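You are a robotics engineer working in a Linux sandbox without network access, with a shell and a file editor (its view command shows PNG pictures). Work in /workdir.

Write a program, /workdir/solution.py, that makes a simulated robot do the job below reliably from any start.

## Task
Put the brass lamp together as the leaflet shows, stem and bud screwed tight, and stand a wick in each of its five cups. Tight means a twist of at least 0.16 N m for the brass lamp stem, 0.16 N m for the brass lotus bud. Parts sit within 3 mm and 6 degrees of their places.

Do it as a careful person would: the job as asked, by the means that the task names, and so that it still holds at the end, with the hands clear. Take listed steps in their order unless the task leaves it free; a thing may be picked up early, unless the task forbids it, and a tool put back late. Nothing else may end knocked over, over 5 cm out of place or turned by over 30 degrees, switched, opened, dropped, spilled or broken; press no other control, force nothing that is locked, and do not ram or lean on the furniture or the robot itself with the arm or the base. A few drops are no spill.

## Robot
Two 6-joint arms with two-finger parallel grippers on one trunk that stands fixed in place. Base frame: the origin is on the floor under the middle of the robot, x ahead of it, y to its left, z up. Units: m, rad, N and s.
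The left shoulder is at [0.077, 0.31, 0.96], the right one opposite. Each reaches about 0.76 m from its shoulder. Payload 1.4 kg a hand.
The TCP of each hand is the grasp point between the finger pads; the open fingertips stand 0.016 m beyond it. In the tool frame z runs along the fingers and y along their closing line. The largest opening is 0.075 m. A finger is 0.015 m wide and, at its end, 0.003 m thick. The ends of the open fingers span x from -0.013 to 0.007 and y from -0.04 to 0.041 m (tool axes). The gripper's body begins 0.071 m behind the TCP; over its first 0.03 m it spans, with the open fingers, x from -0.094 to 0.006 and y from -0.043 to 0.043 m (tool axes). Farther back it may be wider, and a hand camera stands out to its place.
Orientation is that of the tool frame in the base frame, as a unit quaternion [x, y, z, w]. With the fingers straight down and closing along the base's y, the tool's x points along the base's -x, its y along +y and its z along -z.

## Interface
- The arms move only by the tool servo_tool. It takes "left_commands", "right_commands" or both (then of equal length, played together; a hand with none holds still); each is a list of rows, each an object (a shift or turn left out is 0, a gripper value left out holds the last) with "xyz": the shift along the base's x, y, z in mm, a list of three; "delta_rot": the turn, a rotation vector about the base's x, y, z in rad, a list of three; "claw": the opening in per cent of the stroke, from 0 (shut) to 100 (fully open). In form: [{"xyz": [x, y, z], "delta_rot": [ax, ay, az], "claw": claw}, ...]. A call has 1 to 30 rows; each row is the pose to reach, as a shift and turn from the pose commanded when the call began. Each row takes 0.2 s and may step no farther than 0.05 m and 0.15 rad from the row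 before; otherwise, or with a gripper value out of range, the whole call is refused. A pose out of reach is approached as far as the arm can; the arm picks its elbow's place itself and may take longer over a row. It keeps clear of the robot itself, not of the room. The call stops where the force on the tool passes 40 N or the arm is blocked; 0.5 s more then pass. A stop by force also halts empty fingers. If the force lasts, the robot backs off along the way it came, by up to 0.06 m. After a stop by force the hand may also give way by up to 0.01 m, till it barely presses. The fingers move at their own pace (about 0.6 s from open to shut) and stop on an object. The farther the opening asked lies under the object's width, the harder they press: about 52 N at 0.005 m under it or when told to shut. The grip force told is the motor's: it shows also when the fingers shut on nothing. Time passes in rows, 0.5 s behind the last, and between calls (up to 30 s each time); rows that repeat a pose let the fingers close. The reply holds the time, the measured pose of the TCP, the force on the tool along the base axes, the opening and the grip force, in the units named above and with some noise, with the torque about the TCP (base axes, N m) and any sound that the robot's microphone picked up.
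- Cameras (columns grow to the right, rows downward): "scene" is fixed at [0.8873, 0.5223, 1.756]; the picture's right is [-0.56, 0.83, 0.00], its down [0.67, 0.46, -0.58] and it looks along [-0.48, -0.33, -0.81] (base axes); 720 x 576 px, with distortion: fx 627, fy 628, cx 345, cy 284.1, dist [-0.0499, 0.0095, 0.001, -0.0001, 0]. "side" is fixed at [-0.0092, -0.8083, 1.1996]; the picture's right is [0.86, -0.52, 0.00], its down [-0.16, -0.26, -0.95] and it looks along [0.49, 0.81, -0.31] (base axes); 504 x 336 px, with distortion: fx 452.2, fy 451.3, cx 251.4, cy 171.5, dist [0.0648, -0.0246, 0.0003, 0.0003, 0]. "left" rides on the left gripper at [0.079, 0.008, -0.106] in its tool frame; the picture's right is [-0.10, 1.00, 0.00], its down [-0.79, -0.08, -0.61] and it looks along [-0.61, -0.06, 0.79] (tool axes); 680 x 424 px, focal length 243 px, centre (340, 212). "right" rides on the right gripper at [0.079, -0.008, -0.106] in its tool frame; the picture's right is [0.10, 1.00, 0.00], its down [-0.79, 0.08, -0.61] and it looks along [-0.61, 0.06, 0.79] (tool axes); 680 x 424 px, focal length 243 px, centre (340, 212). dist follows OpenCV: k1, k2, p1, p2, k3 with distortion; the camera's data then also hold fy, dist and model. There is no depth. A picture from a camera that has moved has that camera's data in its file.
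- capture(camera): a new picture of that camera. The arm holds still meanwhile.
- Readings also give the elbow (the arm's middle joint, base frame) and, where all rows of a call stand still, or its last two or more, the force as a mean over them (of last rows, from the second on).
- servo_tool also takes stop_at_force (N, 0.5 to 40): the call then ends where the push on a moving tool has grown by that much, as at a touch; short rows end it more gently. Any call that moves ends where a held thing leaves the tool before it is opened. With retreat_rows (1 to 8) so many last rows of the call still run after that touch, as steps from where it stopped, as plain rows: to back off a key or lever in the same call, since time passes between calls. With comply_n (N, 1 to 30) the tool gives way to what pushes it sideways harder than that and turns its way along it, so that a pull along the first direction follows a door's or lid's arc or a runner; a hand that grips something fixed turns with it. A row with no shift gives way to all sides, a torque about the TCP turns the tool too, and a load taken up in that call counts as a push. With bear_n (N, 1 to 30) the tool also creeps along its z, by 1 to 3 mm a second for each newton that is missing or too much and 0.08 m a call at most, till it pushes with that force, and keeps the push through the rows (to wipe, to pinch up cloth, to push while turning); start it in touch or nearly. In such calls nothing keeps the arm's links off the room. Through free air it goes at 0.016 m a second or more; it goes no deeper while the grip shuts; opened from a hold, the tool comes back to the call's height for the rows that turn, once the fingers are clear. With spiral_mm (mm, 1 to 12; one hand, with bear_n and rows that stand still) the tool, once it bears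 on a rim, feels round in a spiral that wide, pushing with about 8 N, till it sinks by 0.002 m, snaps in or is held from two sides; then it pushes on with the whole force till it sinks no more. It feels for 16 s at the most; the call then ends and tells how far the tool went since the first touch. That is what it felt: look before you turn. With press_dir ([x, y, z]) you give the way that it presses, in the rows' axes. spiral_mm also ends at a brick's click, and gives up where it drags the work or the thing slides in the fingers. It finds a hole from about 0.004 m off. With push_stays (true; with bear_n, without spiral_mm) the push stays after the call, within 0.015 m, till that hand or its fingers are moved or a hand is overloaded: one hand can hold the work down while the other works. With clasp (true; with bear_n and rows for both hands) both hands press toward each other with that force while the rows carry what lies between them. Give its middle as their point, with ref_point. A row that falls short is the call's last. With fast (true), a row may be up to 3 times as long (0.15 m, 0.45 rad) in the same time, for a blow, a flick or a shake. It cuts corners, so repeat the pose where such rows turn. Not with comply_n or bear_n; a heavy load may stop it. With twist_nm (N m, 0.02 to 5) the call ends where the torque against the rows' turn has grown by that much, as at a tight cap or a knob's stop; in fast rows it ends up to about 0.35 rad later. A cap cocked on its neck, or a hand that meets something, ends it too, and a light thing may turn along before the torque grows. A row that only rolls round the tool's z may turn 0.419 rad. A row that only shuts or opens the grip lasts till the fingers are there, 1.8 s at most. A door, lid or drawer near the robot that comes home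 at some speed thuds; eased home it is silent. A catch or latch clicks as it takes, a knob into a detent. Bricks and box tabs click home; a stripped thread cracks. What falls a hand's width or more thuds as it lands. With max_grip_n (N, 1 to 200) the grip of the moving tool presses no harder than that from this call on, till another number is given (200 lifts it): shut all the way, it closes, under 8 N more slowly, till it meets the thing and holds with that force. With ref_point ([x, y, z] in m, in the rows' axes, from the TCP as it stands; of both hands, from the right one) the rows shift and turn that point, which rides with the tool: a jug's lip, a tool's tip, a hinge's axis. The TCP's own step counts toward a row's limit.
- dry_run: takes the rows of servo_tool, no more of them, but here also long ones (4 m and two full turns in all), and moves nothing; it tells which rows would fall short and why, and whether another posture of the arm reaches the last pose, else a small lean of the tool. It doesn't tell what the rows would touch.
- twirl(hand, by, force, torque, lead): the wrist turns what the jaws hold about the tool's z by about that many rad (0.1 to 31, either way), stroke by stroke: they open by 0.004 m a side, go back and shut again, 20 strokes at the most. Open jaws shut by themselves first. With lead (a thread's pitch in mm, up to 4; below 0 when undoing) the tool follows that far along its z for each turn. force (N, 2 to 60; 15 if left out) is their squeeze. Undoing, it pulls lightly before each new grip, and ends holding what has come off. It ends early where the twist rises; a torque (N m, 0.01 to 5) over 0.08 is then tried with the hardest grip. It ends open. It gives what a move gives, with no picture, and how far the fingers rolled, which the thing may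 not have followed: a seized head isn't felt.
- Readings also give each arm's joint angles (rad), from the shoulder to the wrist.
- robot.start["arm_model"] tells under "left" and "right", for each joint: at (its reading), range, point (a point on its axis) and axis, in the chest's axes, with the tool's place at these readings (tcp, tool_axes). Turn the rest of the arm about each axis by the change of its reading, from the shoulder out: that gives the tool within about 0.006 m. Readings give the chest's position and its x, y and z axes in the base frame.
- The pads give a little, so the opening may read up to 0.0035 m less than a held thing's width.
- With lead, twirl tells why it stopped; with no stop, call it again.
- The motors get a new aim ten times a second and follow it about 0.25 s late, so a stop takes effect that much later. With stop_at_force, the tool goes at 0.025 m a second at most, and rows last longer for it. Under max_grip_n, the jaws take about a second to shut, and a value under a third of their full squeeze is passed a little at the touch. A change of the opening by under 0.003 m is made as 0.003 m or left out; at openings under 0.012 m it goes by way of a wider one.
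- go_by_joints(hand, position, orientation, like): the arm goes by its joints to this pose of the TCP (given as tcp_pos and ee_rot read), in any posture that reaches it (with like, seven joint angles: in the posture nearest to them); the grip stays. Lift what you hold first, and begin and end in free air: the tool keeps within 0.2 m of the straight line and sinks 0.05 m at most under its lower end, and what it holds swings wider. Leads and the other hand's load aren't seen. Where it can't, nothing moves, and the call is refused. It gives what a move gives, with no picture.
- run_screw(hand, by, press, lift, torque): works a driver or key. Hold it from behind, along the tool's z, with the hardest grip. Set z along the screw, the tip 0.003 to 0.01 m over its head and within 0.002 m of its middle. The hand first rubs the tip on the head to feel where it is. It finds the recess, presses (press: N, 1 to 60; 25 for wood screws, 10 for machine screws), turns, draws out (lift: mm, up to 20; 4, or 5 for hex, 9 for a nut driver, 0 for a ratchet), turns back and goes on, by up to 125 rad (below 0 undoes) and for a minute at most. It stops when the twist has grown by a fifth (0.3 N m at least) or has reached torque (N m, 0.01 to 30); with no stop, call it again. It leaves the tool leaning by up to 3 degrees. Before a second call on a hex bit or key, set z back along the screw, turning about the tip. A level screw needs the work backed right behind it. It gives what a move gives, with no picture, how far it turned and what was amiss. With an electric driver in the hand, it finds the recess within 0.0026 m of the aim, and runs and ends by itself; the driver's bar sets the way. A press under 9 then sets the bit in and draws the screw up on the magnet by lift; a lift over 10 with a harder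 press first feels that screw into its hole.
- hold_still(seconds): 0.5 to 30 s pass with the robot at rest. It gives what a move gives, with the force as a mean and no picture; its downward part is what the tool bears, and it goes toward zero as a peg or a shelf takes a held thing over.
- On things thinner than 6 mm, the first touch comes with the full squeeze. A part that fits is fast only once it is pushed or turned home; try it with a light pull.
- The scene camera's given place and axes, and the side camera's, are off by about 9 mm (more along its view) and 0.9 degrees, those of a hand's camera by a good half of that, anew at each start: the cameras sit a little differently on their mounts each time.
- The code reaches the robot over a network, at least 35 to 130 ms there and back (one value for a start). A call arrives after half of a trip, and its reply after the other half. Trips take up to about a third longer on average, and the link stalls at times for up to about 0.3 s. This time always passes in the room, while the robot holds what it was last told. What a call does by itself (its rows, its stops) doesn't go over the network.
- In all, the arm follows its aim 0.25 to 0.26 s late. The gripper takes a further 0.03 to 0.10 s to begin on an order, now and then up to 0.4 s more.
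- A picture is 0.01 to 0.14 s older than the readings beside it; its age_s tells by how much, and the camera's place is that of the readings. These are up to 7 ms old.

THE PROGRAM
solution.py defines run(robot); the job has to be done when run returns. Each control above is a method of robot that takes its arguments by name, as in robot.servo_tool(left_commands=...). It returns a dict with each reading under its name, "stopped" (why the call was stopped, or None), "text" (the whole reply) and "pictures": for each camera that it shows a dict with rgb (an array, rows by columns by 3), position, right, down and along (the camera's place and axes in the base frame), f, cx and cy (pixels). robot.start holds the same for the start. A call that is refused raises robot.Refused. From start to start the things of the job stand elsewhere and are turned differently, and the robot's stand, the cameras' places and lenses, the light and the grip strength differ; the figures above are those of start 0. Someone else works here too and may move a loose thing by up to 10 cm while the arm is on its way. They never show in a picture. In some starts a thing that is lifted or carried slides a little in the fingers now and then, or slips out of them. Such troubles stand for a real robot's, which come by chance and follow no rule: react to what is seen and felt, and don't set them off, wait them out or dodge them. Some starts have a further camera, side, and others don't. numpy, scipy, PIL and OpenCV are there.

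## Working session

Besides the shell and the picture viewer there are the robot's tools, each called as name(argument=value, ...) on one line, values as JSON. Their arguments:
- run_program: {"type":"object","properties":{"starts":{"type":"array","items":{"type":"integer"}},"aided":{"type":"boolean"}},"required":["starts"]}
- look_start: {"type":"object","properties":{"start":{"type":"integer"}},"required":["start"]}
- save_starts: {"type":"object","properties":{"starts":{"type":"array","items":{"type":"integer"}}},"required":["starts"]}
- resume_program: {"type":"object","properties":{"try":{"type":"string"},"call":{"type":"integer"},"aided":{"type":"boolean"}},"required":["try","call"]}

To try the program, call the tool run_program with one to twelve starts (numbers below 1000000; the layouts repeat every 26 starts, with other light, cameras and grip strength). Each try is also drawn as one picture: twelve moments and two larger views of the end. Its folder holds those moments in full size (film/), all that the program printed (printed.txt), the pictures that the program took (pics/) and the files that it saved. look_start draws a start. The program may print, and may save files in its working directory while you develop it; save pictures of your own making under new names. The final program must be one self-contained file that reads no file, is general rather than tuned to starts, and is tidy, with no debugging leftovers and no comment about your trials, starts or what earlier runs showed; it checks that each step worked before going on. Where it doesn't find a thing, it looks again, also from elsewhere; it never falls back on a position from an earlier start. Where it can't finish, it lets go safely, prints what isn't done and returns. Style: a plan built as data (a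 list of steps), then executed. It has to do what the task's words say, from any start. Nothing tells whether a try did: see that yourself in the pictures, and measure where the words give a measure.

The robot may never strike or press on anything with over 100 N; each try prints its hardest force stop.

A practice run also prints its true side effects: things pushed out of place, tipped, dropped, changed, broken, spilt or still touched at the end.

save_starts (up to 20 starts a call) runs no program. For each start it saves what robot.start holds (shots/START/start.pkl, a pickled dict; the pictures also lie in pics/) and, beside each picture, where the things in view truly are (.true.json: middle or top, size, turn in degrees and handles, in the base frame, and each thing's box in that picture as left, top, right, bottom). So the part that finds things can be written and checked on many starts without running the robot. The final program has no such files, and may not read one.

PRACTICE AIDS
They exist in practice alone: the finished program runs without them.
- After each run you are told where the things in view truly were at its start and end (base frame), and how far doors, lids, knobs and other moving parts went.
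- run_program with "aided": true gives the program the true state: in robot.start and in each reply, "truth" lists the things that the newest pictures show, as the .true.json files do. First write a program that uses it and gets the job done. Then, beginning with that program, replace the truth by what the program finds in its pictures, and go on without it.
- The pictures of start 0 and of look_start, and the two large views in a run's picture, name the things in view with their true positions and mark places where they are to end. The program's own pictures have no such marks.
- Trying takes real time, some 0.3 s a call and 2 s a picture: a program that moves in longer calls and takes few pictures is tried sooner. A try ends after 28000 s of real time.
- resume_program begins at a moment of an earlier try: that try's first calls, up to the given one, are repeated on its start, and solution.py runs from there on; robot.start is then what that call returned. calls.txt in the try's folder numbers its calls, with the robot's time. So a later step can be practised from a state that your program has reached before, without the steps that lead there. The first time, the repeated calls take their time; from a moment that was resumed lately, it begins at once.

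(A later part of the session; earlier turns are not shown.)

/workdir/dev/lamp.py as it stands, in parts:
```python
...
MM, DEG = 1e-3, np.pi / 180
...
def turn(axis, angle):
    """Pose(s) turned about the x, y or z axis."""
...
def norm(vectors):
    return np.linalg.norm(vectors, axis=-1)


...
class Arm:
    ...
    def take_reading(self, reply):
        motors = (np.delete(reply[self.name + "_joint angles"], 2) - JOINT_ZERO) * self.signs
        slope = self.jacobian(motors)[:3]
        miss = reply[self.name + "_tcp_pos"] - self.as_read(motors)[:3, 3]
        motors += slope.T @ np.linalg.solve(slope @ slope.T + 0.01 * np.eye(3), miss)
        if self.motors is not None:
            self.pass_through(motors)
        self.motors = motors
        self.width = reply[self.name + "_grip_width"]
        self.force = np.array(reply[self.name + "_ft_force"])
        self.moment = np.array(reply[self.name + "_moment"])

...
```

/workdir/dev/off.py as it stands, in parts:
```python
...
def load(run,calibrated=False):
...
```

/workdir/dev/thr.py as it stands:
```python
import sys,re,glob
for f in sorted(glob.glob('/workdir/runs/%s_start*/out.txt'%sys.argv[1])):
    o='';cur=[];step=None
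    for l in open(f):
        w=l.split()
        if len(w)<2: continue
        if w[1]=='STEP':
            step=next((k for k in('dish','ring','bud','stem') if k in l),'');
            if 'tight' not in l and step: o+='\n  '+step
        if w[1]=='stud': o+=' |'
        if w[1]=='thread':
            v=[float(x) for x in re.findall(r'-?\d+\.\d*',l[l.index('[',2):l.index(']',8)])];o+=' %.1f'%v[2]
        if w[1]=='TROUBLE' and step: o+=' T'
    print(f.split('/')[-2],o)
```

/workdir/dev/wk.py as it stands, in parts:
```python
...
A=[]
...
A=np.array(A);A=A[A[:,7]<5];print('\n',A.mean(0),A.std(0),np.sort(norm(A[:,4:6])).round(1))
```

```bash
cd /workdir/runs && awk '/STEP stand wick 4/,/FAILED/' 024_start4/out.txt | grep -v -E "move|approach|\] lamp|\] ring" | cut -c1-170 | head -150
```

```text
[609] STEP stand wick 4 in a cup t=None
[613] refind wick [-0.4  1.3  0.2 -0.3  5.4 -0.1] tilt 0 match 0.95 colour 0.99 [171, 172]
[613] route wick left 2.7 [ 0.198 -0.166 -0.966 -0.003  0.002  0.025] 24 
[615] refind wick [ 0.1 -1.   0.7 -0.1 -0.6 -0.6] tilt 0 match 0.96 colour 0.99 [171, 172, 173]
[617] gripped wick 12.8 [ 1.5 -1.1  0.5 -3.  -2.5  2.3]
[624] held wick [-1.2  0.3 -0.7 15.  40.8 16. ] match 0.64 w 12.5 [175]
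[626] held wick [  0.9  -2.6  -1.2 -23.6 -32.6  -0.4] match 0.75 w 12.5 [176]
[629] TROUBLE stand wick 4 in a cup the arm was stopped: stopped in row 11 (left hand): the held thing left the tool; the commanded pose is now the measured one
[639] refind wick [-0.8 -1.2  2.8 -6.8  3.  -0.1] tilt 52 match 0.93 colour 0.98 [177, 178]
[639] route wick left 4.0 [-0.171 -0.47  -0.866  0.001  0.003  0.025] 24 
[641] refind wick [   1.6    2.3   15.9 -112.1   36.4  -28.5] tilt 45 match 0.62 colour 0.69 [177, 178, 179]
[641] spot wick [0.3739 0.1991 0.919 ] 0.36 0.74 45 0.94
[641] spot wick [0.4164 0.1791 0.9265] 0.26 0.60 30 0.74
[641] spot wick [0.4389 0.2616 0.919 ] 0.24 0.73 40 0.96
[641] spot wick [0.3781 0.2501 0.9507] 0.23 0.58 43 0.62
[641] spot wick [0.4539 0.2141 0.929 ] 0.21 0.74 86 0.77
[641] spot wick [0.3781 0.2526 0.9307] 0.20 0.67 36 0.71
[641] spot wick [0.3945 0.2976 0.754 ] 0.20 0.57 62 0.85
[643] gripped wick 10.7 [ 1.1  0.5 -0.6  3.8 -3.2 -2. ]
[649] held wick [-2.3 -0.3 -2.9 25.6  9.1 -5.7] match 0.87 w 10.6 [181]
[651] held wick [  0.1  -0.6  -0.4  37.2 -32.9   0.3] match 0.64 w 10.6 [182]
[655] down [-0.8  0.6  3.6  0.  -1.2  1.3] rise 0.0
[661] seat wick [ 0.3 -0.3  1.2] tilt 0.1 match 0.92 [183, 184]
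[661] checkpoint s12
[661] STEP stand wick 5 in a cup t=None
[667] spot wick [ 0.5663 -0.1931  0.754 ] 0.15 0.56 65 0.97
[667] spot wick [ 0.5038 -0.2006  0.769 ] 0.14 0.43 40 0.74
[667] spot wick [ 0.4988 -0.2106  0.7765] 0.14 0.32 0 0.92
[667] spot wick [ 0.5263 -0.2156  0.7765] 0.12 0.38 86 0.92
[667] spot wick [ 0.5238 -0.2456  0.7715] 0.12 0.57 67 0.98
[667] spot wick [ 0.5563 -0.1831  0.764 ] 0.12 0.52 45 0.93
[667] spot wick [ 0.5313 -0.2256  0.769 ] 0.11 0.37 100 0.93
[667] seek wick [ 0.5438 -0.2006  0.7795] [(array([ 0.5165, -0.2449,  0.7769]), np.float64(0.57))]
[671] refind wick [  -6.6   -4.     5.5 2631.9 -462.9 -908.3] tilt 85 match 0.59 colour 0.72 [187, 188]
[675] refind wick [   1.9   -1.2   -1.6  -86.6  -66.1 -246. ] tilt 70 match 0.49 colour 0.72 [187, 188, 189, 190]
[675] spot wick [ 0.5015 -0.1999  0.769 ] 0.24 0.42 0 0.68
[675] spot wick [ 0.609  -0.3124  0.769 ] 0.18 0.49 24 0.97
[675] spot wick [ 0.529  -0.2524  0.7615] 0.12 0.52 88 0.94
[675] spot wick [ 0.529  -0.3524  0.7615] 0.11 0.47 92 0.96
[675] spot wick [ 0.479  -0.1999  0.779 ] 0.11 0.38 40 0.80
[675] spot wick [ 0.504  -0.2124  0.7715] 0.10 0.41 92 0.84
[675] TROUBLE stand wick 5 in a cup the wick is no longer there
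[683] spot wick [ 0.504  -0.2024  0.769 ] 0.17 0.51 77 0.81
[683] spot wick [ 0.564  -0.2699  0.754 ] 0.13 0.52 0 0.73
[683] spot wick [ 0.5065 -0.2574  0.754 ] 0.12 0.55 35 0.98
[683] spot wick [ 0.6015 -0.3124  0.7715] 0.11 0.50 92 0.86
[683] spot wick [ 0.439  -0.2599  0.759 ] 0.11 0.38 104 0.97
[683] spot wick [ 0.5115 -0.2674  0.764 ] 0.11 0.42 34 0.96
[683] spot wick [ 0.4965 -0.2099  0.7765] 0.11 0.50 102 0.85
[683] seek wick [ 0.5165 -0.2449  0.7655] [(array([ 0.5118, -0.2576,  0.7618]), np.float64(0.55))]
[687] refind wick [ -2.2   0.4  -0.1 -22.4  83.8  27.3] tilt 40 match 0.27 colour 0.91 [193, 194]
[691] refind wick [ -0.7   2.5   0.9  34.6  16.6 -21.5] tilt 37 match 0.29 colour 0.95 [193, 194, 195, 196]
[691] spot wick [ 0.6093 -0.3126  0.769 ] 0.22 0.52 81 0.80
[691] spot wick [ 0.5018 -0.1976  0.769 ] 0.20 0.34 0 0.77
[691] spot wick [ 0.6018 -0.3051  0.7765] 0.15 0.51 25 0.88
[691] spot wick [ 0.4418 -0.3401  0.7615] 0.14 0.30 0 0.99
[691] spot wick [ 0.5043 -0.2451  0.7765] 0.13 0.37 93 0.93
[691] spot wick [ 0.4718 -0.2476  0.764 ] 0.13 0.34 89 0.90
[691] spot wick [ 0.5018 -0.2601  0.754 ] 0.12 0.35 41 0.98
[691] TROUBLE stand wick 5 in a cup the wick is no longer there
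[699] spot wick [ 0.5318 -0.2551  0.754 ] 0.15 0.52 44 0.99
[699] spot wick [ 0.6093 -0.3101  0.769 ] 0.14 0.55 27 0.98
[699] spot wick [ 0.4993 -0.2551  0.7565] 0.13 0.37 92 0.99
[699] spot wick [ 0.5118 -0.2376  0.7765] 0.13 0.46 88 0.94
[699] spot wick [ 0.4843 -0.3176  0.754 ] 0.12 0.46 79 0.99
[699] spot wick [ 0.5143 -0.2001  0.779 ] 0.12 0.38 0 0.83
[699] spot wick [ 0.5218 -0.2226  0.7715] 0.12 0.40 44 0.90
[699] seek wick [ 0.5118 -0.2576  0.7655] [(array([ 0.6121, -0.3067,  0.7739]), np.float64(0.55))]
[704] refind wick [   5.3   -4.8   -2.3 -200.5 -364.7  165.4] tilt 23 match 0.51 colour 0.91 [199, 200]
[708] refind wick [  11.1   -1.7   -2.4 -153.9 -443.6  158.5] tilt 20 match 0.47 colour 0.96 [199, 200, 201, 202]
[708] spot wick [ 0.6096 -0.3142  0.7715] 0.15 0.45 31 0.86
[708] spot wick [ 0.5471 -0.2867  0.754 ] 0.14 0.43 38 0.99
[708] spot wick [ 0.5171 -0.2417  0.774 ] 0.14 0.45 70 0.98
[708] spot wick [ 0.4996 -0.2042  0.769 ] 0.13 0.51 101 0.90
[708] spot wick [ 0.5596 -0.3992  0.7565] 0.13 0.40 94 0.83
[708] spot wick [ 0.4996 -0.2367  0.7765] 0.12 0.39 87 0.93
[708] spot wick [ 0.5621 -0.1867  0.769 ] 0.12 0.67 36 0.48
[708] TROUBLE stand wick 5 in a cup the wick is no longer there
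[716] spot wick [ 0.6096 -0.3117  0.769 ] 0.18 0.37 39 0.82
[716] spot wick [ 0.5596 -0.2792  0.759 ] 0.16 0.61 96 0.56
[716] spot wick [ 0.5321 -0.2542  0.7665] 0.13 0.43 39 0.84
[716] spot wick [ 0.5371 -0.2442  0.759 ] 0.12 0.39 0 0.92
[716] spot wick [ 0.5571 -0.2167  0.7615] 0.12 0.51 42 0.73
[716] spot wick [ 0.5621 -0.2442  0.754 ] 0.12 0.51 84 0.98
[716] spot wick [ 0.5121 -0.2667  0.7565] 0.11 0.59 100 0.97
[716] seek wick [ 0.6121 -0.3067  0.7715] []
[720] spot wick [ 0.6107 -0.3114  0.769 ] 0.21 0.45 22 0.97
[720] spot wick [ 0.5632 -0.2714  0.754 ] 0.14 0.46 0 0.60
[720] spot wick [ 0.5582 -0.4239  0.7565] 0.14 0.55 38 0.76
[720] spot wick [ 0.5082 -0.3939  0.759 ] 0.14 0.41 98 0.97
[720] spot wick [ 0.5507 -0.4139  0.764 ] 0.14 0.53 94 0.70
[720] spot wick [ 0.5532 -0.2814  0.759 ] 0.13 0.40 82 0.96
[720] spot wick [ 0.5582 -0.3314  0.754 ] 0.13 0.41 105 0.93
[720] seek wick [ 0.5557 -0.3564  0.7655] []
[724] spot wick [ 0.61   -0.3116  0.769 ] 0.22 0.46 80 0.84
[724] spot wick [ 0.5025 -0.2016  0.769 ] 0.21 0.39 0 0.85
[724] spot wick [ 0.4975 -0.2116  0.7765] 0.18 0.42 92 0.83
[724] spot wick [ 0.5625 -0.2716  0.754 ] 0.14 0.46 33 0.80
[724] spot wick [ 0.535  -0.2441  0.759 ] 0.13 0.55 36 0.83
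[724] spot wick [ 0.5625 -0.1716  0.7565] 0.13 0.50 0 0.70
[724] spot wick [ 0.56   -0.2266  0.7565] 0.12 0.49 102 0.81
[724] seek wick [ 0.5625 -0.2266  0.7655] []
[728] spot wick [ 0.5009 -0.2621  0.754 ] 0.14 0.54 103 0.95
[728] spot wick [ 0.5084 -0.2746  0.764 ] 0.14 0.50 98 0.94
[728] spot wick [ 0.5109 -0.4021  0.754 ] 0.13 0.33 0 0.99
[728] spot wick [ 0.4784 -0.3896  0.7565] 0.12 0.49 113 0.99
[728] spot wick [ 0.4634 -0.3496  0.754 ] 0.12 0.48 40 0.99
[728] spot wick [ 0.5209 -0.4271  0.754 ] 0.12 0.29 0 0.99
[728] spot wick [ 0.4384 -0.3996  0.754 ] 0.12 0.59 81 0.99
[728] seek wick [ 0.4259 -0.3496  0.7655] []
[732] spot wick [ 0.5052 -0.1998  0.769 ] 0.22 0.57 77 0.79
[732] spot wick [ 0.4877 -0.2548  0.754 ] 0.14 0.44 0 0.88
[732] spot wick [ 0.5002 -0.2598  0.754 ] 0.14 0.51 87 0.96
[732] spot wick [ 0.4977 -0.2123  0.7765] 0.14 0.40 98 0.80
[732] spot wick [ 0.5302 -0.2323  0.769 ] 0.13 0.43 22 0.91
[732] spot wick [ 0.5152 -0.2673  0.7565] 0.11 0.50 90 1.00
[732] spot wick [ 0.3452 -0.3023  0.754 ] 0.11 0.33 37 0.99
[732] seek wick [ 0.4327 -0.2198  0.7795] []
[736] spot wick [ 0.5018 -0.1968  0.769 ] 0.19 0.38 0 0.78
[736] spot wick [ 0.5643 -0.1718  0.7565] 0.18 0.58 84 0.91
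[736] spot wick [ 0.5668 -0.1918  0.754 ] 0.14 0.72 65 0.97
[736] spot wick [ 0.5393 -0.0943  0.769 ] 0.13 0.49 67 0.92
[736] spot wick [ 0.5543 -0.1868  0.7665] 0.12 0.55 74 0.93
[736] spot wick [ 0.5393 -0.1068  0.769 ] 0.11 0.47 91 0.92
[736] spot wick [ 0.5368 -0.1593  0.769 ] 0.11 0.43 109 0.96
[736] seek wick [ 0.5693 -0.0968  0.7655] [(array([ 0.5627, -0.168 ,  0.7603]), np.float64(0.58))]
[740] refind wick [  -3.3  -13.9   23.9  -51.2   21.9 -263.6] tilt 87 match 0.44 colour 0.92 [215, 216]
[745] refind wick [  -3.8   -0.3   -3.7   36.9    6.6 -201.1] tilt 83 match 0.33 colour 0.91 [215, 216, 217, 218]
[745] spot wick [ 0.5027 -0.2005  0.769 ] 0.19 0.47 41 0.89
[745] spot wick [ 0.5402 -0.248   0.7765] 0.17 0.42 42 0.87
[745] spot wick [ 0.5677 -0.163   0.754 ] 0.13 0.47 42 0.79
[745] spot wick [ 0.5652 -0.1255  0.769 ] 0.13 0.51 39 0.72
[745] spot wick [ 0.5677 -0.133   0.754 ] 0.13 0.47 36 0.85
[745] spot wick [ 0.5652 -0.163   0.7665] 0.13 0.46 83 0.69
[745] spot wick [ 0.5427 -0.148   0.7765] 0.13 0.55 80 0.71
[745] TROUBLE stand wick 5 in a cup the wick is no longer there
[753] spot wick [ 0.5402 -0.093   0.769 ] 0.14 0.59 75 0.96
[753] spot wick [ 0.5652 -0.1655  0.754 ] 0.13 0.43 0 0.85
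[753] spot wick [ 0.5652 -0.153   0.7565] 0.12 0.40 0 0.79
[753] spot wick [ 0.5652 -0.138   0.7565] 0.11 0.47 67 0.97
[753] spot wick [ 0.5327 -0.0955  0.779 ] 0.11 0.36 46 0.97
[753] spot wick [ 0.5652 -0.1105  0.7565] 0.10 0.47 0 0.79
[753] spot wick [ 0.5552 -0.1855  0.7765] 0.10 0.56 105 0.60
[753] seek wick [ 0.5627 -0.168   0.7655] []
[757] spot wick [ 0.5575 -0.1916  0.769 ] 0.18 0.54 74 0.77
[757] spot wick [ 0.565  -0.1641  0.754 ] 0.17 0.41 0 0.87
[757] spot wick [ 0.56   -0.2191  0.764 ] 0.15 0.53 101 0.98
[757] spot wick [ 0.565  -0.1516  0.754 ] 0.14 0.46 125 0.92
[757] spot wick [ 0.565  -0.1316  0.7565] 0.14 0.43 0 0.90
[757] spot wick [ 0.565  -0.1991  0.754 ] 0.13 0.70 122 0.99
```

```bash
cd /workdir/dev && cat off.py | head -70; cat wk.py; cat thr2.py
```

```text
# offline helpers: rebuild arms and views from a run's log
import sys,pickle,glob,json,time
sys.path.insert(0,'/workdir/dev')
import lamp
from lamp import *
np.set_printoptions(precision=3,suppress=True,linewidth=200)
class Fake:
    def __init__(s,start): s.start=start
def load(run,calibrated=False):
    L=pickle.load(open(f'/workdir/runs/{run}/log.pkl','rb'))
    st=dict(L['start']);st['pictures']=L['cams']
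    rob=Fake(st);arms={h:Arm(rob,h) for h in('left','right')}
    V=[]
    for i,d in enumerate(L['views']):
        a=arms[d['hand']]
        v=View(a,dict(d['pic'],rgb=cv2.imdecode(d['png'],1)));v.reading=d['reading'];v.width=d['width'];v.id=i;v.call=d['call'];V.append(v)
        if calibrated: a.offset=d['offset'].copy();a.mount=d['mount'].copy()
    return L,arms,V
def save(name,rgb): cv2.imwrite(f'/workdir/v/{name}.png',np.ascontiguousarray(rgb[...,::-1] if rgb.ndim==3 else rgb))
def tile(ims,cols):
    h=max(i.shape[0] for i in ims);w=max(i.shape[1] for i in ims)
    ims=[cv2.copyMakeBorder(i if i.ndim==3 else np.dstack([i]*3),0,h-i.shape[0]+2,0,w-i.shape[1]+2,0) for i in ims]
    while len(ims)%cols: ims.append(np.zeros_like(ims[0]))
    return np.vstack([np.hstack(ims[i:i+cols]) for i in range(0,len(ims),cols)])
def truth(n):
    out=[];on=False
    for l in open('/workdir/layouts.txt'):
        if l.startswith('=='): on=int(l.split()[1])==n%26
        elif on:
            nm=l[3:26].strip();c=eval(l[l.index('('):l.index(')')+1]);r=l[l.index(')')+1:]
            r=r[r.index(']')+1:].split() if ']' in r else ['0','0']
            out.append((nm,np.array(c),float(r[0]),float(r[1])))
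    return out
import os
RUNS=['006_start4','006_start6']+sorted(os.path.basename(r) for r in glob.glob('/workdir/runs/007*'))
def num(run): return int(run.split('start')[1])
def loadc(run):
    L,arms,V=load(run);c=pickle.load(open(f'/workdir/dev/cal_{run}.pkl','rb'))
    for h,a in arms.items(): a.offset,a.mount=c[0][h]
    for v,t in zip(V,c[1]): v.tweak=t
    for v in V: v.update()
    return L,arms,V
SH={s.name:s for s in(FOOT,DISH,STEM,RING,BUD,WICK)}
def true_parts(n):
    out=[]
    for nm,c,yaw,tilt in truth(n):
        for k,s in SH.items():
            if k in nm and 'switch' not in nm:
                out.append(Part(s,shift(*c)@turn('z',yaw*DEG)@turn('x',tilt*DEG)@shift(*-s.middle)))
    return out
def draw(part,v,others=(),size=220,pad=1.25):
    pts,px,out,wo,_=visible_outline(part,v,others);c=v.project(part.middle)
    R=max(abs(v.project(transform(part.pose,part.shape.skin))-c).max()*pad,8);s=size/2/R
    im=cv2.warpAffine(v.rgb,np.array([[s,0,size/2-s*c[0]],[0,s,size/2-s*c[1]]]),(size,size),flags=cv2.INTER_CUBIC)
    for p in px: cv2.circle(im,tuple(np.int32(((p-c)*s+size/2)*16)),14,(0,0,255),-1,cv2.LINE_AA,4)
    cv2.putText(im,'%d %.2f'%(getattr(v,'id',0),part.match),(2,12),0,.4,(255,0,0));return im
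def hz():
    src=open('/workdir/dev/harness.py').read();src=src[src.index('_POINTS={}'):];g=vars(lamp);g['Spy']=Fake;g['pickle']=pickle;exec(src,g);return g['freeze'],g['thaw']
def loadr(run,state):
    L=pickle.load(open(f'/workdir/runs/{run}/log.pkl','rb'));S=hz()[1](open(state,'rb').read(),None);arms=S[0];V=[]
    for i,d in enumerate(L['views']):
        a=arms[d['hand']];v=View(a,dict(d['pic'],rgb=cv2.imdecode(d['png'],1)));v.reading=d['reading'];v.width=d['width'];v.id=i;v.call=d['call'];v.update();V.append(v)
    return L,S,V
def crop(v,c,R,size=300):
    c=v.project(c);s=size/2/R
    return cv2.warpAffine(v.rgb,np.array([[s,0,size/2-s*c[0]],[0,s,size/2-s*c[1]]]),(size,size),flags=cv2.INTER_CUBIC)
def axial(part,v,rmax,z0,z1,s=6,over=True):
    "picture resampled on the plane through the part's axis that faces the camera; profile drawn on the right half"
    e=transform(inverse(part.pose),v.eye);b=np.arctan2(e[1],e[0])+np.pi/2
    r,z=np.meshgrid(np.arange(-rmax,rmax,1/s),np.arange(z1,z0,-1/s))
from off import *
A=[]
for d in sorted(glob.glob('/workdir/runs/%s_*'%sys.argv[1])):
    L=pickle.load(open(d+'/log.pkl','rb'));C=L['calls'];on=False
    for l in open(d+'/out.txt'):
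        w=l.split()
        if len(w)<2: continue
        if w[1]=='STEP': on='wick' in l
        if on and w[1]=='down':
            n=int(w[0][1:-1]);k=C[n-1][1];h='left' if 'left_commands' in k else 'right';R=Rotation.from_quat(C[n-1][2][h+'_ee_rot']).as_matrix();o=[]
            for m in(n-1,n+2):
                T=C[m][2]['truth'];g=lambda s:[t for t in T if t['name'].endswith(s)]
                if not(g('ring') and g('bud')): break
                cups=np.array(g('bud')[0]['centre'])*(1,1,0)+(turn('z',(g('ring')[0]['yaw']-18)*DEG)@CUPS)[:,:3,3]+(0,0,.9235)
                t=min(g('wick'),key=lambda t:norm(np.array(t['centre'])-C[n-1][2][h+'_tcp_pos']));c=np.array(t['centre']);e=(c-cups[norm(cups-c).argmin()])*1e3
                y=unit(R[:,1]*(1,1,0));x=np.cross(y,UP);x*=np.sign(x@(-.6*R[:,0]+.8*R[:,2]))
                o+=[e@x,e@y,e[2],t['tilt']]
            if len(o)==8 and abs(o[2])<20:
                A.append(o);print(d[-2:],h[0],'lean%3.0f'%np.degrees(np.arccos(-R[2,2])),'%5.1f %5.1f %5.1f %2d >%5.1f %5.1f %5.1f %2d'%tuple(o),end=' | ' if len(A)%3 else '\n')
A=np.array(A);A=A[A[:,7]<5];print('\n',A.mean(0),A.std(0),np.sort(norm(A[:,4:6])).round(1))
import sys,re,pickle,numpy as np
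run,name=sys.argv[1:3];L=pickle.load(open('/workdir/runs/%s/log.pkl'%run,'rb'));on=False
for l in open('/workdir/runs/%s/out.txt'%run):
    w=l.split()
    if len(w)<2: continue
    if w[1]=='STEP': on=('the '+name+' on') in l
    if on and w[1] in('thread','held','TROUBLE','seat')+tuple(sys.argv[3:]):
        n=int(w[0][1:-1]);T=L['calls'][n-1][2].get('truth') or [];g=lambda k:next((t for t in T if t['name'].endswith(k)),None)
        p,f=g(name),g('stem' if name in('bud','ring') else 'foot')
        print(l.strip()[:90],'|',(np.round((np.array(p['centre'])-(f['centre'][0],f['centre'][1],0))*1e3),p['tilt']) if p and f else p and (p['centre'],p['tilt']))
```

```bash
cd /workdir/runs && awk '/STEP stand wick 5/,/DONE/' 024_start3/out.txt | grep -v -E "move|approach|\] lamp|\] ring|spot" | cut -c1-190 | head -90; echo; grep -B12 -A12 "left the tool" 024_start3/out.txt | grep -v -E "move|spot" | cut -c1-190 | head -90
```

```text
[643] STEP stand wick 5 in a cup t=None
[649] seek wick [ 0.56   -0.3129  0.7795] [(array([ 0.5714, -0.2234,  0.7657]), np.float64(0.58))]
[654] refind wick [  -2.4   10.8   13.6  700.  1743.8 -101.4] tilt 88 match 0.52 colour 0.66 [190, 191]
[658] refind wick [   -7.4   -18.7     2.4 -2221.3  1225.6  1816.9] tilt 98 match 0.50 colour 0.63 [190, 191, 192, 193]
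[666] refind wick [  -0.7  -10.1   -5.1  295.6 1185.9   96.6] tilt 97 match 0.61 colour 0.82 [194, 195]
[670] refind wick [    0.7   -21.7    -9.6 -1685.4   265.2  2423.3] tilt 84 match 0.51 colour 0.82 [194, 195, 196, 197]
[670] TROUBLE stand wick 5 in a cup the wick is out of reach
[678] refind wick [  -2.8   -0.9    7.  -493.4   75.   -17.9] tilt 112 match 0.55 colour 0.49 [198, 199]
[682] refind wick [ -1.   -1.4   1.9 162.  -52.5  66.9] tilt 74 match 0.54 colour 0.67 [198, 199, 200, 201]
[682] TROUBLE stand wick 5 in a cup the wick is out of reach
[690] refind wick [  -0.1   -6.7   29.6 -330.7   19.6  145.1] tilt 93 match 0.52 colour 0.49 [202, 203]
[695] refind wick [ -4.2  -2.4  -3.  -34.4  17.4 -40.7] tilt 76 match 0.39 colour 0.92 [202, 203, 204, 205]
[703] seek wick [ 0.6211 -0.413   0.7715] [(array([ 0.5547, -0.3928,  0.7661]), np.float64(0.56))]
[707] refind wick [   5.4   -2.4   -1.7  -85.2 -217.4 -142.4] tilt 36 match 0.42 colour 0.81 [208, 209]
[711] refind wick [   4.9   -1.4   -2.8   29.4 -110.9  -53.2] tilt 36 match 0.31 colour 0.91 [208, 209, 210, 211]
[711] TROUBLE stand wick 5 in a cup the wick is no longer there
[719] seek wick [ 0.5547 -0.3928  0.7655] []
[723] seek wick [ 0.5795 -0.3382  0.7655] []
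[727] seek wick [ 0.5773 -0.4682  0.7655] []
[731] seek wick [ 0.4496 -0.336   0.7795] [(array([ 0.5003, -0.43  ,  0.7495]), np.float64(0.56))]
[735] refind wick [  -3.8   -0.7   -3.1   22.7 -194.4   68.5] tilt 92 match 0.52 colour 0.99 [220, 221]
[739] refind wick [  -3.5   -0.1   -2.3   14.8 -192.3   60.6] tilt 92 match 0.44 colour 0.99 [220, 221, 222, 223]
[739] TROUBLE stand wick 5 in a cup the wick is no longer there
[747] seek wick [ 0.5003 -0.43    0.7655] [(array([ 0.5577, -0.4314,  0.7643]), np.float64(0.59))]
[752] refind wick [ -3.5  -0.9   3.7 -14.5  37.1 -16.2] tilt 37 match 0.38 colour 0.96 [226, 227]
[757] refind wick [-1.4  0.5  0.3 21.4 57.5 11.4] tilt 36 match 0.40 colour 0.87 [226, 227, 228, 229]
[765] refind wick [ -1.1  -1.5   1.   -7.   -3.  193.9] tilt 89 match 0.45 colour 0.78 [230, 231]
[769] refind wick [   2.5    3.2   -0.  -545.9  321.9 -282.1] tilt 85 match 0.43 colour 0.74 [230, 231, 232, 233]
[769] TROUBLE stand wick 5 in a cup the wick is no longer there
[777] seek wick [ 0.5293 -0.3218  0.7795] []
[781] seek wick [ 0.5795 -0.3382  0.7655] []
[785] seek wick [ 0.4496 -0.336   0.7795] []
[789] seek wick [ 0.5818 -0.2083  0.7655] []
[793] seek wick [ 0.4518 -0.206   0.7795] []
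[797] seek wick [ 0.5773 -0.4682  0.7655] []
[801] seek wick [ 0.4473 -0.466   0.7655] []
[805] seek wick [ 0.3196 -0.3337  0.7655] []
[809] seek wick [ 0.3218 -0.2037  0.7655] []
[813] seek wick [ 0.5841 -0.0783  0.7655] []
[817] seek wick [ 0.3173 -0.4637  0.7655] []
[821] seek wick [ 0.4541 -0.076   0.7795] [(array([ 0.4039, -0.0209,  0.7524]), np.float64(0.71))]
[825] refind wick [  2.6  -1.1   0.1  64.1  34.5 -14.4] tilt 93 match 0.90 colour 0.96 [258, 259]
[825] route wick right 11.0 [ 0.94  -0.342  0.    -0.012  0.004  0.016] 24 
[827] refind wick [-0.3 -0.5 -3.9 -7.5 -4.1 -0.4] tilt 94 match 0.92 colour 0.97 [258, 259, 260]
[831] gripped wick 13.0 [-0.1  1.1  3.3  0.7  0.9  5.3]
[833] TROUBLE stand wick 5 in a cup the wick can't be put down in this grip
[836] TROUBLE stand wick 5 in a cup the wick can't be put down in this grip
[842] held wick [ -2.1  -0.    1.1  -0.   -5.3 -20.6] match 0.90 w 13.0 [261]
[844] down [-0.1 -0.3  0.3 -1.1  0.7  0.7] rise 0.0
[851] refind wick [ -0.3   2.1  -0.    0.3  56.3 -10.4] tilt 93 match 0.94 colour 0.96 [262, 263]
[851] route wick right 4.8 [ 0.94  -0.342  0.    -0.012  0.004  0.016] 24 
[853] refind wick [-0.9 -1.1 -0.3  0.6  0.5  2.8] tilt 93 match 0.96 colour 0.98 [262, 263, 264]
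[856] gripped wick 13.7 [-1.8  0.6 -2.7 -1.7  4.4  2.2]
[862] held wick [-0.2 -0.3  0.9 -0.3 -9.1  5.2] match 0.83 w 13.7 [266]
[864] held wick [  0.3   0.4   0.3 -21.9  32.7  -0.1] match 0.85 w 13.7 [267]
[868] down [-0.6  0.5  0.1  1.8 -0.6  2.1] rise 2.0
[874] seat wick [-1.3  1.6  1. ] tilt 18.8 match 0.76 [268, 269]
[883] seat wick [-1.6  0.8  1.6] tilt 0.6 match 0.91 [270, 271, 272]
[883] checkpoint s13
[883] STEP see that all wicks stand t=None
[889] seat wick [-1.7 -0.   1.3] tilt 0.2 match 0.93 [273, 274, 275]
[889] seat wick [-1.8 -0.5  1.3] tilt 0.3 match 0.92 [273, 274, 275]
[889] seat wick [-1.7  0.2  1.3] tilt 0.5 match 0.91 [273, 274, 275]
[889] seat wick [ 1.2 -0.5  1. ] tilt 0.3 match 0.95 [273, 274, 275]
[889] seat wick [-1.4  0.8  0.8] tilt 0.4 match 0.93 [273, 274, 275]
[889] checkpoint s14
[889] STEP draw the hands back t=None
[891] checkpoint s15
[891] DONE t=1728.8

[74] refind stem [-0.4 -1.5  0.5 -4.   1.8  0.1] tilt 0 match 0.62 colour 0.85 [26, 27]
[78] refind stem [-0.2  0.6  0.6 -1.1  1.8 -0.1] tilt 0 match 0.91 colour 0.88 [26, 27, 28, 29]
[78] route stem right 0.1 [ 0.5   -0.    -0.866 -0.001  0.     0.096] 36 
[80] refind stem [-0.6 -0.5  0.5  0.3  0.2  0. ] tilt 0 match 0.88 colour 0.88 [26, 27, 28, 29, 30]
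[81] approach [-0.3  0.9 -0.4  3.  -0.4  2.7]
[82] approach [ 0.7 -0.3  0.2 -1.9  0.1 -0.6]
[83] gripped stem 23.0 [ 0.   0.5 -0.   1.8 -3.1  1. ]
[85] TROUBLE stand the stem on the foot the arm was stopped: stopped in row 7 (right hand): the held thing left the tool; the commanded pose is now the measured one
[93] seek stem [ 0.5287 -0.3128  0.7795] [(array([ 0.5211, -0.3151,  0.8285]), np.float64(0.91))]
[97] refind stem [-1.1  1.  -0.6  1.1  2.8 -1. ] tilt 0 match 0.89 colour 0.84 [33, 34]
[97] route stem right 0.1 [ 0.5    0.    -0.866 -0.001  0.     0.096] 36 
[99] refind stem [ 0.3  0.1  0.3 -0.5  0.3 -0.7] tilt 0 match 0.88 colour 0.89 [33, 34, 35]
[100] approach [ 1.8  0.6  0.7  0.7 -1.6  0.1]
[101] approach [-1.4 -1.7 -1.4 -0.9  1.9 -1.4]
--
[221] turn 16.8 -0.01 [  2.  -1.  -0. -13. -11.   6.] [ 2.  -1.4  0.3] 22.3
[226] lamp [-0.4 -0.4  0.  -1.6  1.   0.9] match 0.89 [71, 72]
[228] turn 17.2 -0.01 [  3.   1.   0.  -6. -10.   2.] [ 4.2 -2.8  2.9] 22.3
[229] turn 17.7 0.08 [ 3.  0.  0. -8. -8. 10.] [ 2.2 -0.7  0.5] 22.3
[230] turn 18.2 0.05 [  3.  -1.   0. -15.  -9.  10.] [0.7 0.7 0.2] 22.3
[235] lamp [ 0.3 -0.1 -0.1 -2.3  0.5  1.2] match 0.89 [73, 74]
[237] turn 18.6 0.05 [ 2.  1.  1. -5. -7.  5.] [ 2.8 -2.7  2.7] 22.7
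[238] turn 19.1 0.21 [  2.  -0.   1. -13. -12.  25.] [ 2.9 -2.4  1.9] 22.7
[239] turn 19.5 0.58 [  3.  -2.   1. -17.  -7.  68.] [ 1.7 -2.9  1.5] 22.7
[244] lamp [ 0.  -0.   0.  -2.7  0.1  1.1] match 0.91 [75, 76]
[246] turn 20.0 0.10 [  5.   2.   1.  -7. -16.  23.] [ 4.3 -1.7  1.3] 22.3
[247] turn 20.5 0.29 [  9.  -1.   1. -22. -31.  46.] [ 3.4 -2.9  2. ] 22.0
[248] TROUBLE screw the stem tight the arm was stopped: stopped in row 4 (left hand): the held thing left the tool; the commanded pose is now the measured one
[257] lamp [-0.3  2.4  1.2 -1.6 -0.3  0.2] match 0.94 [77, 78]
[257] seat stem [-0.1  0.1  0.1] tilt 0.6 match 0.90 [77, 78]
[257] strokes left 80 [[ 0.1664  0.1983 -0.9659]
 [-0.0003 -0.0004  0.0959]]
[261] lamp [ 0.6 -1.2  0.4  0.2 -1.7  0.2] match 0.96 [79, 80]
[263] lamp [ 0.4  1.5 -2.5  0.3 -1.7  0.2] match 0.95 [79, 80, 81]
[264] approach [-0.8 -1.1  0.5  0.6  2.5 -0.4]
--
[521] approach [ 0.2  1.8 -2.2  4.  -3.7 -0.6]
[522] approach [ 0.1 -1.2 -2.  -1.2  2.4  0.4]
[523] approach [-0.4  1.2 -1.8  1.9  1.5 -0.4]
[524] gripped wick 12.2 [ 0.9 -2.6  1.5 -7.6 -3.4 -2.5]
[528] TROUBLE stand wick 1 in a cup the arm was stopped: stopped in row 7 (left hand): the held thing left the tool; the commanded pose is now the measured one
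[538] refind wick [-0.5  2.1  0.1  3.8  5.9  0.3] tilt 0 match 0.93 colour 0.97 [156, 157]
[538] route wick right 3.0 [ 0.492  0.087 -0.866 -0.003 -0.001  0.025] 24 
[540] refind wick [ 1.9 -0.4 -0.7  0.2  0.2  0.9] tilt 0 match 0.94 colour 0.97 [156, 157, 158]
[541] approach [-1.8  1.4  0.  -2.5  4.1 -6.6]
[542] approach [-0.8  1.1  0.  -1.7  0.7 -8.2]
[543] approach [ 0.3 -2.2 -0.1  2.7 -2.6 -3. ]
[544] gripped wick 13.0 [ 1.8  2.4  1.   0.4 -3.8  2.4]
```

```bash
cd /workdir/dev && cat > ev.py <<'E'
# ev.py run part from to : true place of the part nearest the active TCP, per call
import sys,pickle,numpy as np
run,name,a,b=sys.argv[1:5];L=pickle.load(open('/workdir/runs/%s/log.pkl'%run,'rb'));C=L['calls']
O={}
for l in open('/workdir/runs/%s/out.txt'%run):
    if l.startswith('[') and 'spot' not in l and ']' in l:
        try:O.setdefault(int(l[1:l.index(']')]),[]).append(l[l.index(']')+2:].strip()[:100])
        except ValueError: pass
h='left'
for n in range(int(a),int(b)+1):
    nm,k,r=C[n-1]
    h='left' if 'left_commands' in k or k.get('camera')=='left' else 'right'
    tcp=np.array(r[h+'_tcp_pos']);T=[t for t in r.get('truth') or [] if t['name'].endswith(name)]
    t=min(T,key=lambda t:np.linalg.norm(np.array(t['centre'])-tcp)) if T else None
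    rows=k.get(h+'_commands')
    print(n,h[0],'pic' if nm=='capture' else 'r%d'%len(rows),'w%.1f'%(r[h+'_grip_width']*1e3),'F',np.round(r[h+'_ft_force']).astype(int),t and (np.round(np.array(t['centre'])*1e3).astype(int).tolist(),int(t['tilt'])),'|',' ; '.join(O.get(n,[]))[:150])
E
python ev.py 024_start4 wick 486 506; echo; python ev.py 024_start4 wick 617 634; python wk.py 024
```

```text
617 l r1 w12.8 F [-1  0  1] ([399, 25, 780], 0) | gripped wick 12.8 [ 1.5 -1.1  0.5 -3.  -2.5  2.3]
618 l r1 w12.8 F [ 0  0 -1] ([399, 25, 780], 0) | 
619 l r7 w12.8 F [ 0  0 -1] ([398, 25, 819], 0) | move left [0.4627 0.2371 0.9605] 3
620 l r30 w12.5 F [ 4 -2  1] ([474, 225, 955], 14) | 
621 l r4 w12.5 F [ 2 -1  0] ([464, 239, 948], 16) | 
t1 r lean 94   0.4   1.6   1.5  1 >  0.4   1.6   0.5  0 | t1 l lean 14  -1.7   0.6   5.5  1 > -2.0   1.5   0.5  0 | t1 l lean 13  -2.2  -0.3   0.5  0 > -2.4   0.7   0.5  0
t1 l lean 13  -1.5   2.0   5.5  2 > -1.5   2.0   0.5  0 | t1 l lean 14  -1.7  -1.0   1.5  4 > -2.4  -0.3   0.5  0 | 19 l lean 41  -0.4   1.3   1.5  0 >  0.6   1.6   0.5  0
19 l lean 24   0.1   0.2   3.5  2 >  0.1   0.2   0.5  0 | 19 l lean 25  -0.8   0.3   3.5  2 > -0.8   0.3   0.5  0 | 19 l lean 10  -2.2   0.5   3.5  1 > -2.2   0.5   0.5  0
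19 r lean 92   0.8   0.2  11.5  2 >  0.7  -0.8  47.5  1 | 19 r lean 91  -0.4   2.5   0.5  0 > -0.4   2.5   0.5  0 | 22 r lean 93  -2.7   0.4   2.5  1 > -2.3   1.3   0.5  0
22 r lean 46   0.4   2.7   5.5  1 >  0.4   2.7   0.5  0 | 22 r lean 46  -0.1   0.9   4.5  1 > -0.9   1.5   0.5  0 | 22 l lean 32   0.4   1.8   2.5  1 >  0.4   1.8   0.5  0
22 l lean 45  -1.1  -0.4   1.5  1 > -1.1  -0.4   0.5  0 | t3 r lean 27  -1.4   2.7   1.5  1 > -1.4   2.7   0.5  0 | t3 r lean 41  -0.3   3.2   3.5  1 > -0.3   3.2   0.5  0
t3 r lean 27  -2.4   3.7   5.5  1 > -1.7   2.9   0.5  0 | t3 l lean 17  -3.1   0.1   2.5  1 > -3.1   0.1   0.5  0 | t3 r lean 89  -0.7   3.5   3.5  2 >  0.6   3.0   0.5  0
35 r lean 35   2.9  -3.2   7.5  0 >  2.2  -2.4  47.5  0 | 35 r lean 34   1.5  -1.7   3.5  1 >  0.9  -1.0   0.5  0 | 35 r lean 93  -0.5  -0.6   1.5  2 >  0.4  -1.7   0.5  0
35 r lean 49   0.7   0.2   2.5  2 >  0.0  -0.6   0.5  0 | 35 r lean 50   2.8  -0.9   3.5  1 >  1.3  -1.0   0.5  0 | 35 l lean 30  -0.2  -1.1   3.5  0 > -0.2  -1.1   0.5  0
t4 r lean 92   0.0   0.5   0.5  1 >  0.0   0.5   0.5  0 | t4 r lean 85   2.1   0.2   4.5  7 > -9.8  -1.6  -0.5 52 | t4 l lean 13   1.5   0.4   1.5  2 >  0.5   0.3   0.5  0
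t4 l lean 15  -0.5   1.5   3.5  2 > -0.5   0.5   0.5  0 | t4 l lean 30   5.1  -0.2   3.5 10 >  2.2  -0.7   0.5  0 | 40 r lean 93   0.7   1.0   2.5  1 >  0.7   1.0   0.5  0
40 l lean 16  -0.5   0.4   4.5  1 > -0.5   0.4   0.5  0 | 40 l lean 30  -0.8   0.0   3.5  2 > -1.8   0.1   0.5  0 | 40 l lean 31  -2.9   1.4   3.5  1 > -1.9   1.4   0.5  0
40 l lean 31  -2.2  -1.8   5.5  0 > -0.8  -0.3   0.5  0 | t5 l lean 45   1.1  -0.5   0.5  1 >  1.1  -0.5   0.5  0 | t5 l lean 15   1.6  -0.1   1.5  3 >  0.6   0.0   0.5  0
t5 l lean 16   1.0  -0.7   3.5  1 > -0.2  -1.6   0.5  0 | t5 l lean 18   1.8   2.0   1.5  7 >  2.7  -0.1   0.5  0 | t5 l lean 31   1.0  -1.1   2.5  1 >  1.0  -1.1   0.5  0

 [-0.158  0.539  3.207  1.585 -0.282  0.505  2.793  0.024] [ 1.687  1.485  2.075  1.794  1.351  1.389 10.124  0.154] [0.2 0.5 0.6 0.6 0.6 0.6 0.7 0.9 0.9 1.  1.1 1.2 1.2 1.2 1.3 1.5 1.6 1.7 1.7 1.7 1.7 1.7 1.8 1.8 2.2 2.3 2.4 2.4 2.5 2.5 2.5 2.5 2.7 2.7 2.8 3.  3.1 3.1 3.2 3.3 3.4]Traceback (most recent call last):
  File "/workdir/dev/ev.py", line 13, in <module>
    tcp=np.array(r[h+'_tcp_pos']);T=[t for t in r.get('truth') or [] if t['name'].endswith(name)]
                 ~^^^^^^^^^^^^^^
KeyError: 'right_tcp_pos'
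Traceback (most recent call last):
  File "/workdir/dev/ev.py", line 13, in <module>
    tcp=np.array(r[h+'_tcp_pos']);T=[t for t in r.get('truth') or [] if t['name'].endswith(name)]
                 ~^^^^^^^^^^^^^^
KeyError: 'left_tcp_pos'
```

```bash
cd /workdir/dev && python - <<'E'
s=open('wk.py').read()
s=s.replace("cups=np.array(g('bud')[0]['centre'])*(1,1,0)+","cups=np.array(g('ring')[0]['centre'])*(1,1,0)-.00439*turn('z',(g('ring')[0]['yaw']-90)*DEG)[:3,0]+")
s=s.replace("A.append(o);print(","A.append(o);len(sys.argv)>2 and print(").replace("A=A[A[:,7]<5]","A=A[(A[:,7]<5)&(A[:,6]<5)]")
open('wk.py','w').write(s)
s=open('ev.py').read()
s=s.replace("    tcp=np.array(r[h+'_tcp_pos'])","    if nm!='capture': last=r\n    else: r=dict(last,truth=r.get('truth'))\n    tcp=np.array(r[h+'_tcp_pos'])")
open('ev.py','w').write(s)
E
python wk.py 024; python wk.py 023; python ev.py 024_start4 wick 486 506; echo; python ev.py 024_start4 wick 619 634
```

```text
 [-0.285  0.202  2.885  1.615 -0.395  0.173  0.5    0.   ] [1.353 0.964 1.478 1.82  0.995 0.876 0.    0.   ] [0.2 0.4 0.4 0.4 0.5 0.5 0.6 0.7 0.9 0.9 0.9 1.  1.1 1.1 1.1 1.1 1.1 1.2 1.2 1.2 1.2 1.3 1.5 1.5 1.5 1.6 1.6 1.7 1.7 1.7 1.7 1.7 1.8 1.9 2.1 2.1 2.2 2.3 2.3]

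 [ 0.39   0.357  2.357  1.486 -0.062  0.377  0.5    0.   ] [1.235 1.063 1.099 1.052 1.062 0.94  0.    0.   ] [0.2 0.3 0.4 0.4 0.6 0.7 0.7 0.9 1.1 1.2 1.3 1.3 1.3 1.4 1.4 1.4 1.5 1.5 1.5 1.6 1.6 1.6 1.6 1.6 1.6 1.7 1.7 1.7 1.9 1.9 1.9 2.  2.  2.1 2.5]

619 l r7 w12.8 F [ 0  0 -1] ([398, 25, 819], 0) | move left [0.4627 0.2371 0.9605] 3
620 l r30 w12.5 F [ 4 -2  1] ([474, 225, 955], 14) | 
621 l r4 w12.5 F [ 2 -1  0] ([464, 239, 948], 16) | 
622 l pic w12.5 F [ 2 -1  0] ([464, 239, 948], 16) | move left [0.39   0.2473 0.9821] 3
623 l r9 w12.5 F [ 4 -1  0] ([394, 249, 969], 21) | 
624 l pic w12.5 F [ 4 -1  0] ([394, 249, 969], 21) | lamp [ 1.3 -0.2  2.  -5.3 -0.8 -0. ] match 0.83 [174, 175] ; ring [ 0.8 -0.3  0.9  5.6 -6.8 -6. ] match 0.90 ; held wick [-1.2  0.3 -0.7 15.  40.8 16.
625 l r9 w12.5 F [-2  0 -1] ([442, 257, 966], 3) | 
626 l pic w12.5 F [-2  0 -1] ([442, 257, 966], 3) | lamp [-0.4  1.6 -1.4 -4.9 -0.2 -0.6] match 0.85 [174, 175, 176] ; ring [ 0.9 -0.6  1.9  7.3 -6.4  0.7] match 0.89 ; held wick [  0.9  -2.6  -1.2 -23.6
627 l r11 w12.5 F [-1 -1  0] ([443, 260, 938], 3) | approach [-0.3  0.3 -3.4  3.   8.8 -0.3]
628 l r10 w12.5 F [-1  0  0] ([441, 261, 934], 3) | approach [ 1.3 -0.   0.7  0.3 -7.8  0.6]
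629 l r11 w0.0 F [-1  0  0] ([443, 250, 922], 55) | TROUBLE stand wick 4 in a cup the arm was stopped: stopped in row 11 (left hand): the held thing lef
630 l r1 w0.0 F [-2  1 -2] ([443, 250, 922], 55) | 
631 l r1 w30.0 F [-2  0 -1] ([443, 250, 922], 55) | 
632 l r8 w30.0 F [-3  1 -2] ([443, 250, 922], 55) | 
633 r r1 w23.3 F [0 2 1] ([376, 189, 923], 52) | 
634 r r1 w33.4 F [-1  0  0] ([376, 189, 923], 52) | move left [0.3248 0.166  0.9232] 3Traceback (most recent call last):
  File "/workdir/dev/ev.py", line 14, in <module>
    else: r=dict(last,truth=r.get('truth'))
                 ^^^^
NameError: name 'last' is not defined. Did you mean: 'list'?
```

```bash
cd /workdir/dev && python ev.py 024_start4 wick 487 506; grep -E "TROUBLE" ../runs/024_start{1,5,19,22,35,40}/out.txt | cut -c1-200; python thr.py 024 | cut -c1-220 | head -60
```

```text
487 r r15 w23.2 F [-2  0  3] ([309, 3, 757], 91) | approach [ 0.1 -0.3 -0.7  2.  -2.8 -1.3]
488 r r1 w13.0 F [-1  1  4] ([309, 3, 757], 92) | gripped wick 13.0 [ 0.5  0.5 -0.   1.7 -1.7  2.1]
489 r r1 w13.1 F [-1 -2  0] ([309, 3, 757], 92) | 
490 r r7 w13.1 F [ 1  0 -1] ([310, 3, 796], 92) | move right [0.3682 0.1987 0.9695] 3
491 r r23 w13.1 F [-2 -3  0] ([375, 204, 961], 28) | 
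492 r pic w13.1 F [-2 -3  0] ([375, 204, 961], 28) | move right [0.3677 0.2269 0.9734] 2
493 r r12 w13.1 F [-1 -1  0] ([379, 233, 965], 19) | 
494 r pic w13.1 F [-1 -1  0] ([379, 233, 965], 19) | lamp [-0.8  0.4 -1.5  2.8  6.9 -5.1] match 0.86 [138, 139] ; ring [ 0.5 -0.5  0.6 -1.1  2.4  1. ] match 0.92 ; held wick [  -2.2   -3.5   -1.  -133.8 
495 r r13 w13.1 F [ 1  2 -1] ([383, 200, 964], 6) | 
496 r pic w13.1 F [ 1  2 -1] ([383, 200, 964], 6) | lamp [-0.3 -0.1  1.1  2.8  6.  -1. ] match 0.89 [138, 139, 140] ; ring [ 1.  -0.3  0.   0.6  2.2  0.8] match 0.85 ; held wick [ 0.3  0.6  0.3  1.6  9.
497 r r11 w13.1 F [0 0 1] ([383, 198, 934], 6) | approach [-0.8  0.4  0.3 -0.1  0.3  4.4]
498 r r11 w13.1 F [1 0 1] ([382, 199, 934], 6) | approach [ 0.   0.3  0.1  4.4 -3.2 -0.2]
499 r r4 w13.1 F [ 0 -1  2] ([381, 200, 928], 7) | down [-0.3  0.8  1.4  8.7 -5.1  1.7] rise 0.0
500 r r1 w13.1 F [-1 -1  0] ([381, 200, 928], 7) | 
501 r r1 w23.2 F [ 0 -1  1] ([376, 189, 923], 52) | 
502 r r9 w23.2 F [ 1  3 -2] ([376, 189, 923], 52) | 
503 r pic w23.2 F [ 1  3 -2] ([376, 189, 923], 52) | move right [0.3319 0.236  0.9663] 3
504 r r22 w23.2 F [-3 -4 -1] ([376, 189, 923], 52) | 
505 r pic w23.2 F [-3 -4 -1] ([376, 189, 923], 52) | lamp [-1.4 -0.9 -0.6 -4.6  2.1  2.2] match 0.91 [141, 142] ; ring [ 1.7  0.6  0.2  1.9  0.4 -0.2] match 0.88 ; seat wick [-3.9 -5.8  0. ] tilt 15.7 ma
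506 r r30 w23.2 F [ 2 -1  2] ([340, -241, 766], 0) | 
../runs/024_start1/out.txt:[301] TROUBLE stand the bud on the stem the bud doesn't go on its stud
../runs/024_start5/out.txt:[470] TROUBLE stand wick 2 in a cup the arm was stopped: row 12 (row 12: the arm would meet the robot's body; short by 0.005 m and 0.017 rad)
../runs/024_start19/out.txt:[255] TROUBLE stand the bud on the stem the arm was stopped: stopped in row 5 (right hand): the arm was blocked; the commanded pose is now the measured one
../runs/024_start19/out.txt:[295] TROUBLE stand the bud on the stem the bud doesn't go on its stud
../runs/024_start19/out.txt:[536] TROUBLE stand wick 1 in a cup the arm was stopped: row 22 (row 22: the arm would meet the robot's body; short by 0.004 m and 0.017 rad)
../runs/024_start19/out.txt:[714] TROUBLE stand wick 5 in a cup the wick doesn't go down
../runs/024_start22/out.txt:[319] TROUBLE stand the bud on the stem the bud doesn't go on its stud
../runs/024_start22/out.txt:[360] TROUBLE stand the bud on the stem the bud doesn't go on its stud
../runs/024_start35/out.txt:[555] TROUBLE stand wick 1 in a cup the wick doesn't go down
../runs/024_start40/out.txt:[255] TROUBLE stand the bud on the stem the bud is no longer there
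024_start1 
  dish | -0.9 -0.5 | -1.6 -0.6 | -1.7 -6.6 -27.0 |
  stem | -0.3 -5.8 |
  ring | -0.6 -6.5 -27.4 |
  bud | -1.2 -2.9 | -2.1 -4.0 | -1.4 -0.5 | -2.7 -4.4 | -2.1 -3.3 | -1.9 -0.4 | -2.5 -0.6 | -2.3 -4.2 T | -0.2 -2.3 |
024_start19 
  dish | -2.6 -7.0 -28.3 |
  stem | 0.1 0.9 | -1.5 -6.3 |
  ring | -0.6 -5.7 -26.9 |
  bud | -1.4 -2.5 T | -0.3 -1.4 | -2.6 -4.3 | -1.7 -3.2 | -2.2 -3.7 | -2.0 -2.8 | -2.5 -1.7 | -2.1 -0.9 | -1.6 -0.1 T | -1.8 -3.4 | -2.0 -3.0 | -1.6 -0.0 | -2.4 -3.7 | -2.5 -3.6 | -1.2 -3.6 |
024_start22 
  dish | -1.4 -5.1 -26.7 |
  stem | -1.2 -6.4 |
  ring | -1.7 -4.8 -28.3 |
  bud | -1.0 0.5 | -1.5 -3.0 | -2.3 -3.5 | -1.8 -3.6 | -2.1 -0.9 | -0.9 -0.5 | -1.3 -0.2 | -3.1 -2.7 T | -1.3 -3.1 | -1.7 -3.3 | -1.8 -0.3 | -1.6 -3.3 | -1.5 -0.8 | -1.6 -0.4 | -1.9 0.0 | -1.0 -3.0 T | -1.4 0.4 | -1.6 -3
024_start3 
  dish | -1.3 -5.6 -26.5 |
  stem T | -0.7 -4.7 | T
  ring T | -1.4 -4.1 -28.5 |
  bud | -1.5 -3.9 |
024_start35 
  dish | -1.9 -5.8 -27.2 |
  stem | -1.1 -6.5 |
  ring | -1.7 -4.3 -28.1 |
  bud | -1.2 -2.9 | -2.0 -3.5 | -2.2 -2.1 | -2.3 -4.2 | -2.2 -0.7 | -2.1 -1.4 | -2.4 -2.8 | -2.1 -4.2 |
024_start4 
  dish | -1.8 -6.3 -27.8 |
  stem | -1.2 -6.8 |
  ring | -1.1 -6.6 -26.3 |
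  bud | -2.0 -4.1 |
024_start40 
  dish | -2.4 -6.1 -27.9 |
  stem | -1.0 -7.7 |
  ring | -1.9 -6.6 -28.4 |
  bud T | -0.7 -2.8 |
024_start5 
  dish | -1.3 -1.6 | -1.3 -6.7 -26.6 |
  stem | -1.3 -7.3 |
  ring | 0.2 -5.6 -26.5 |
  bud | -1.0 0.3 | -1.2 -3.8 |
```

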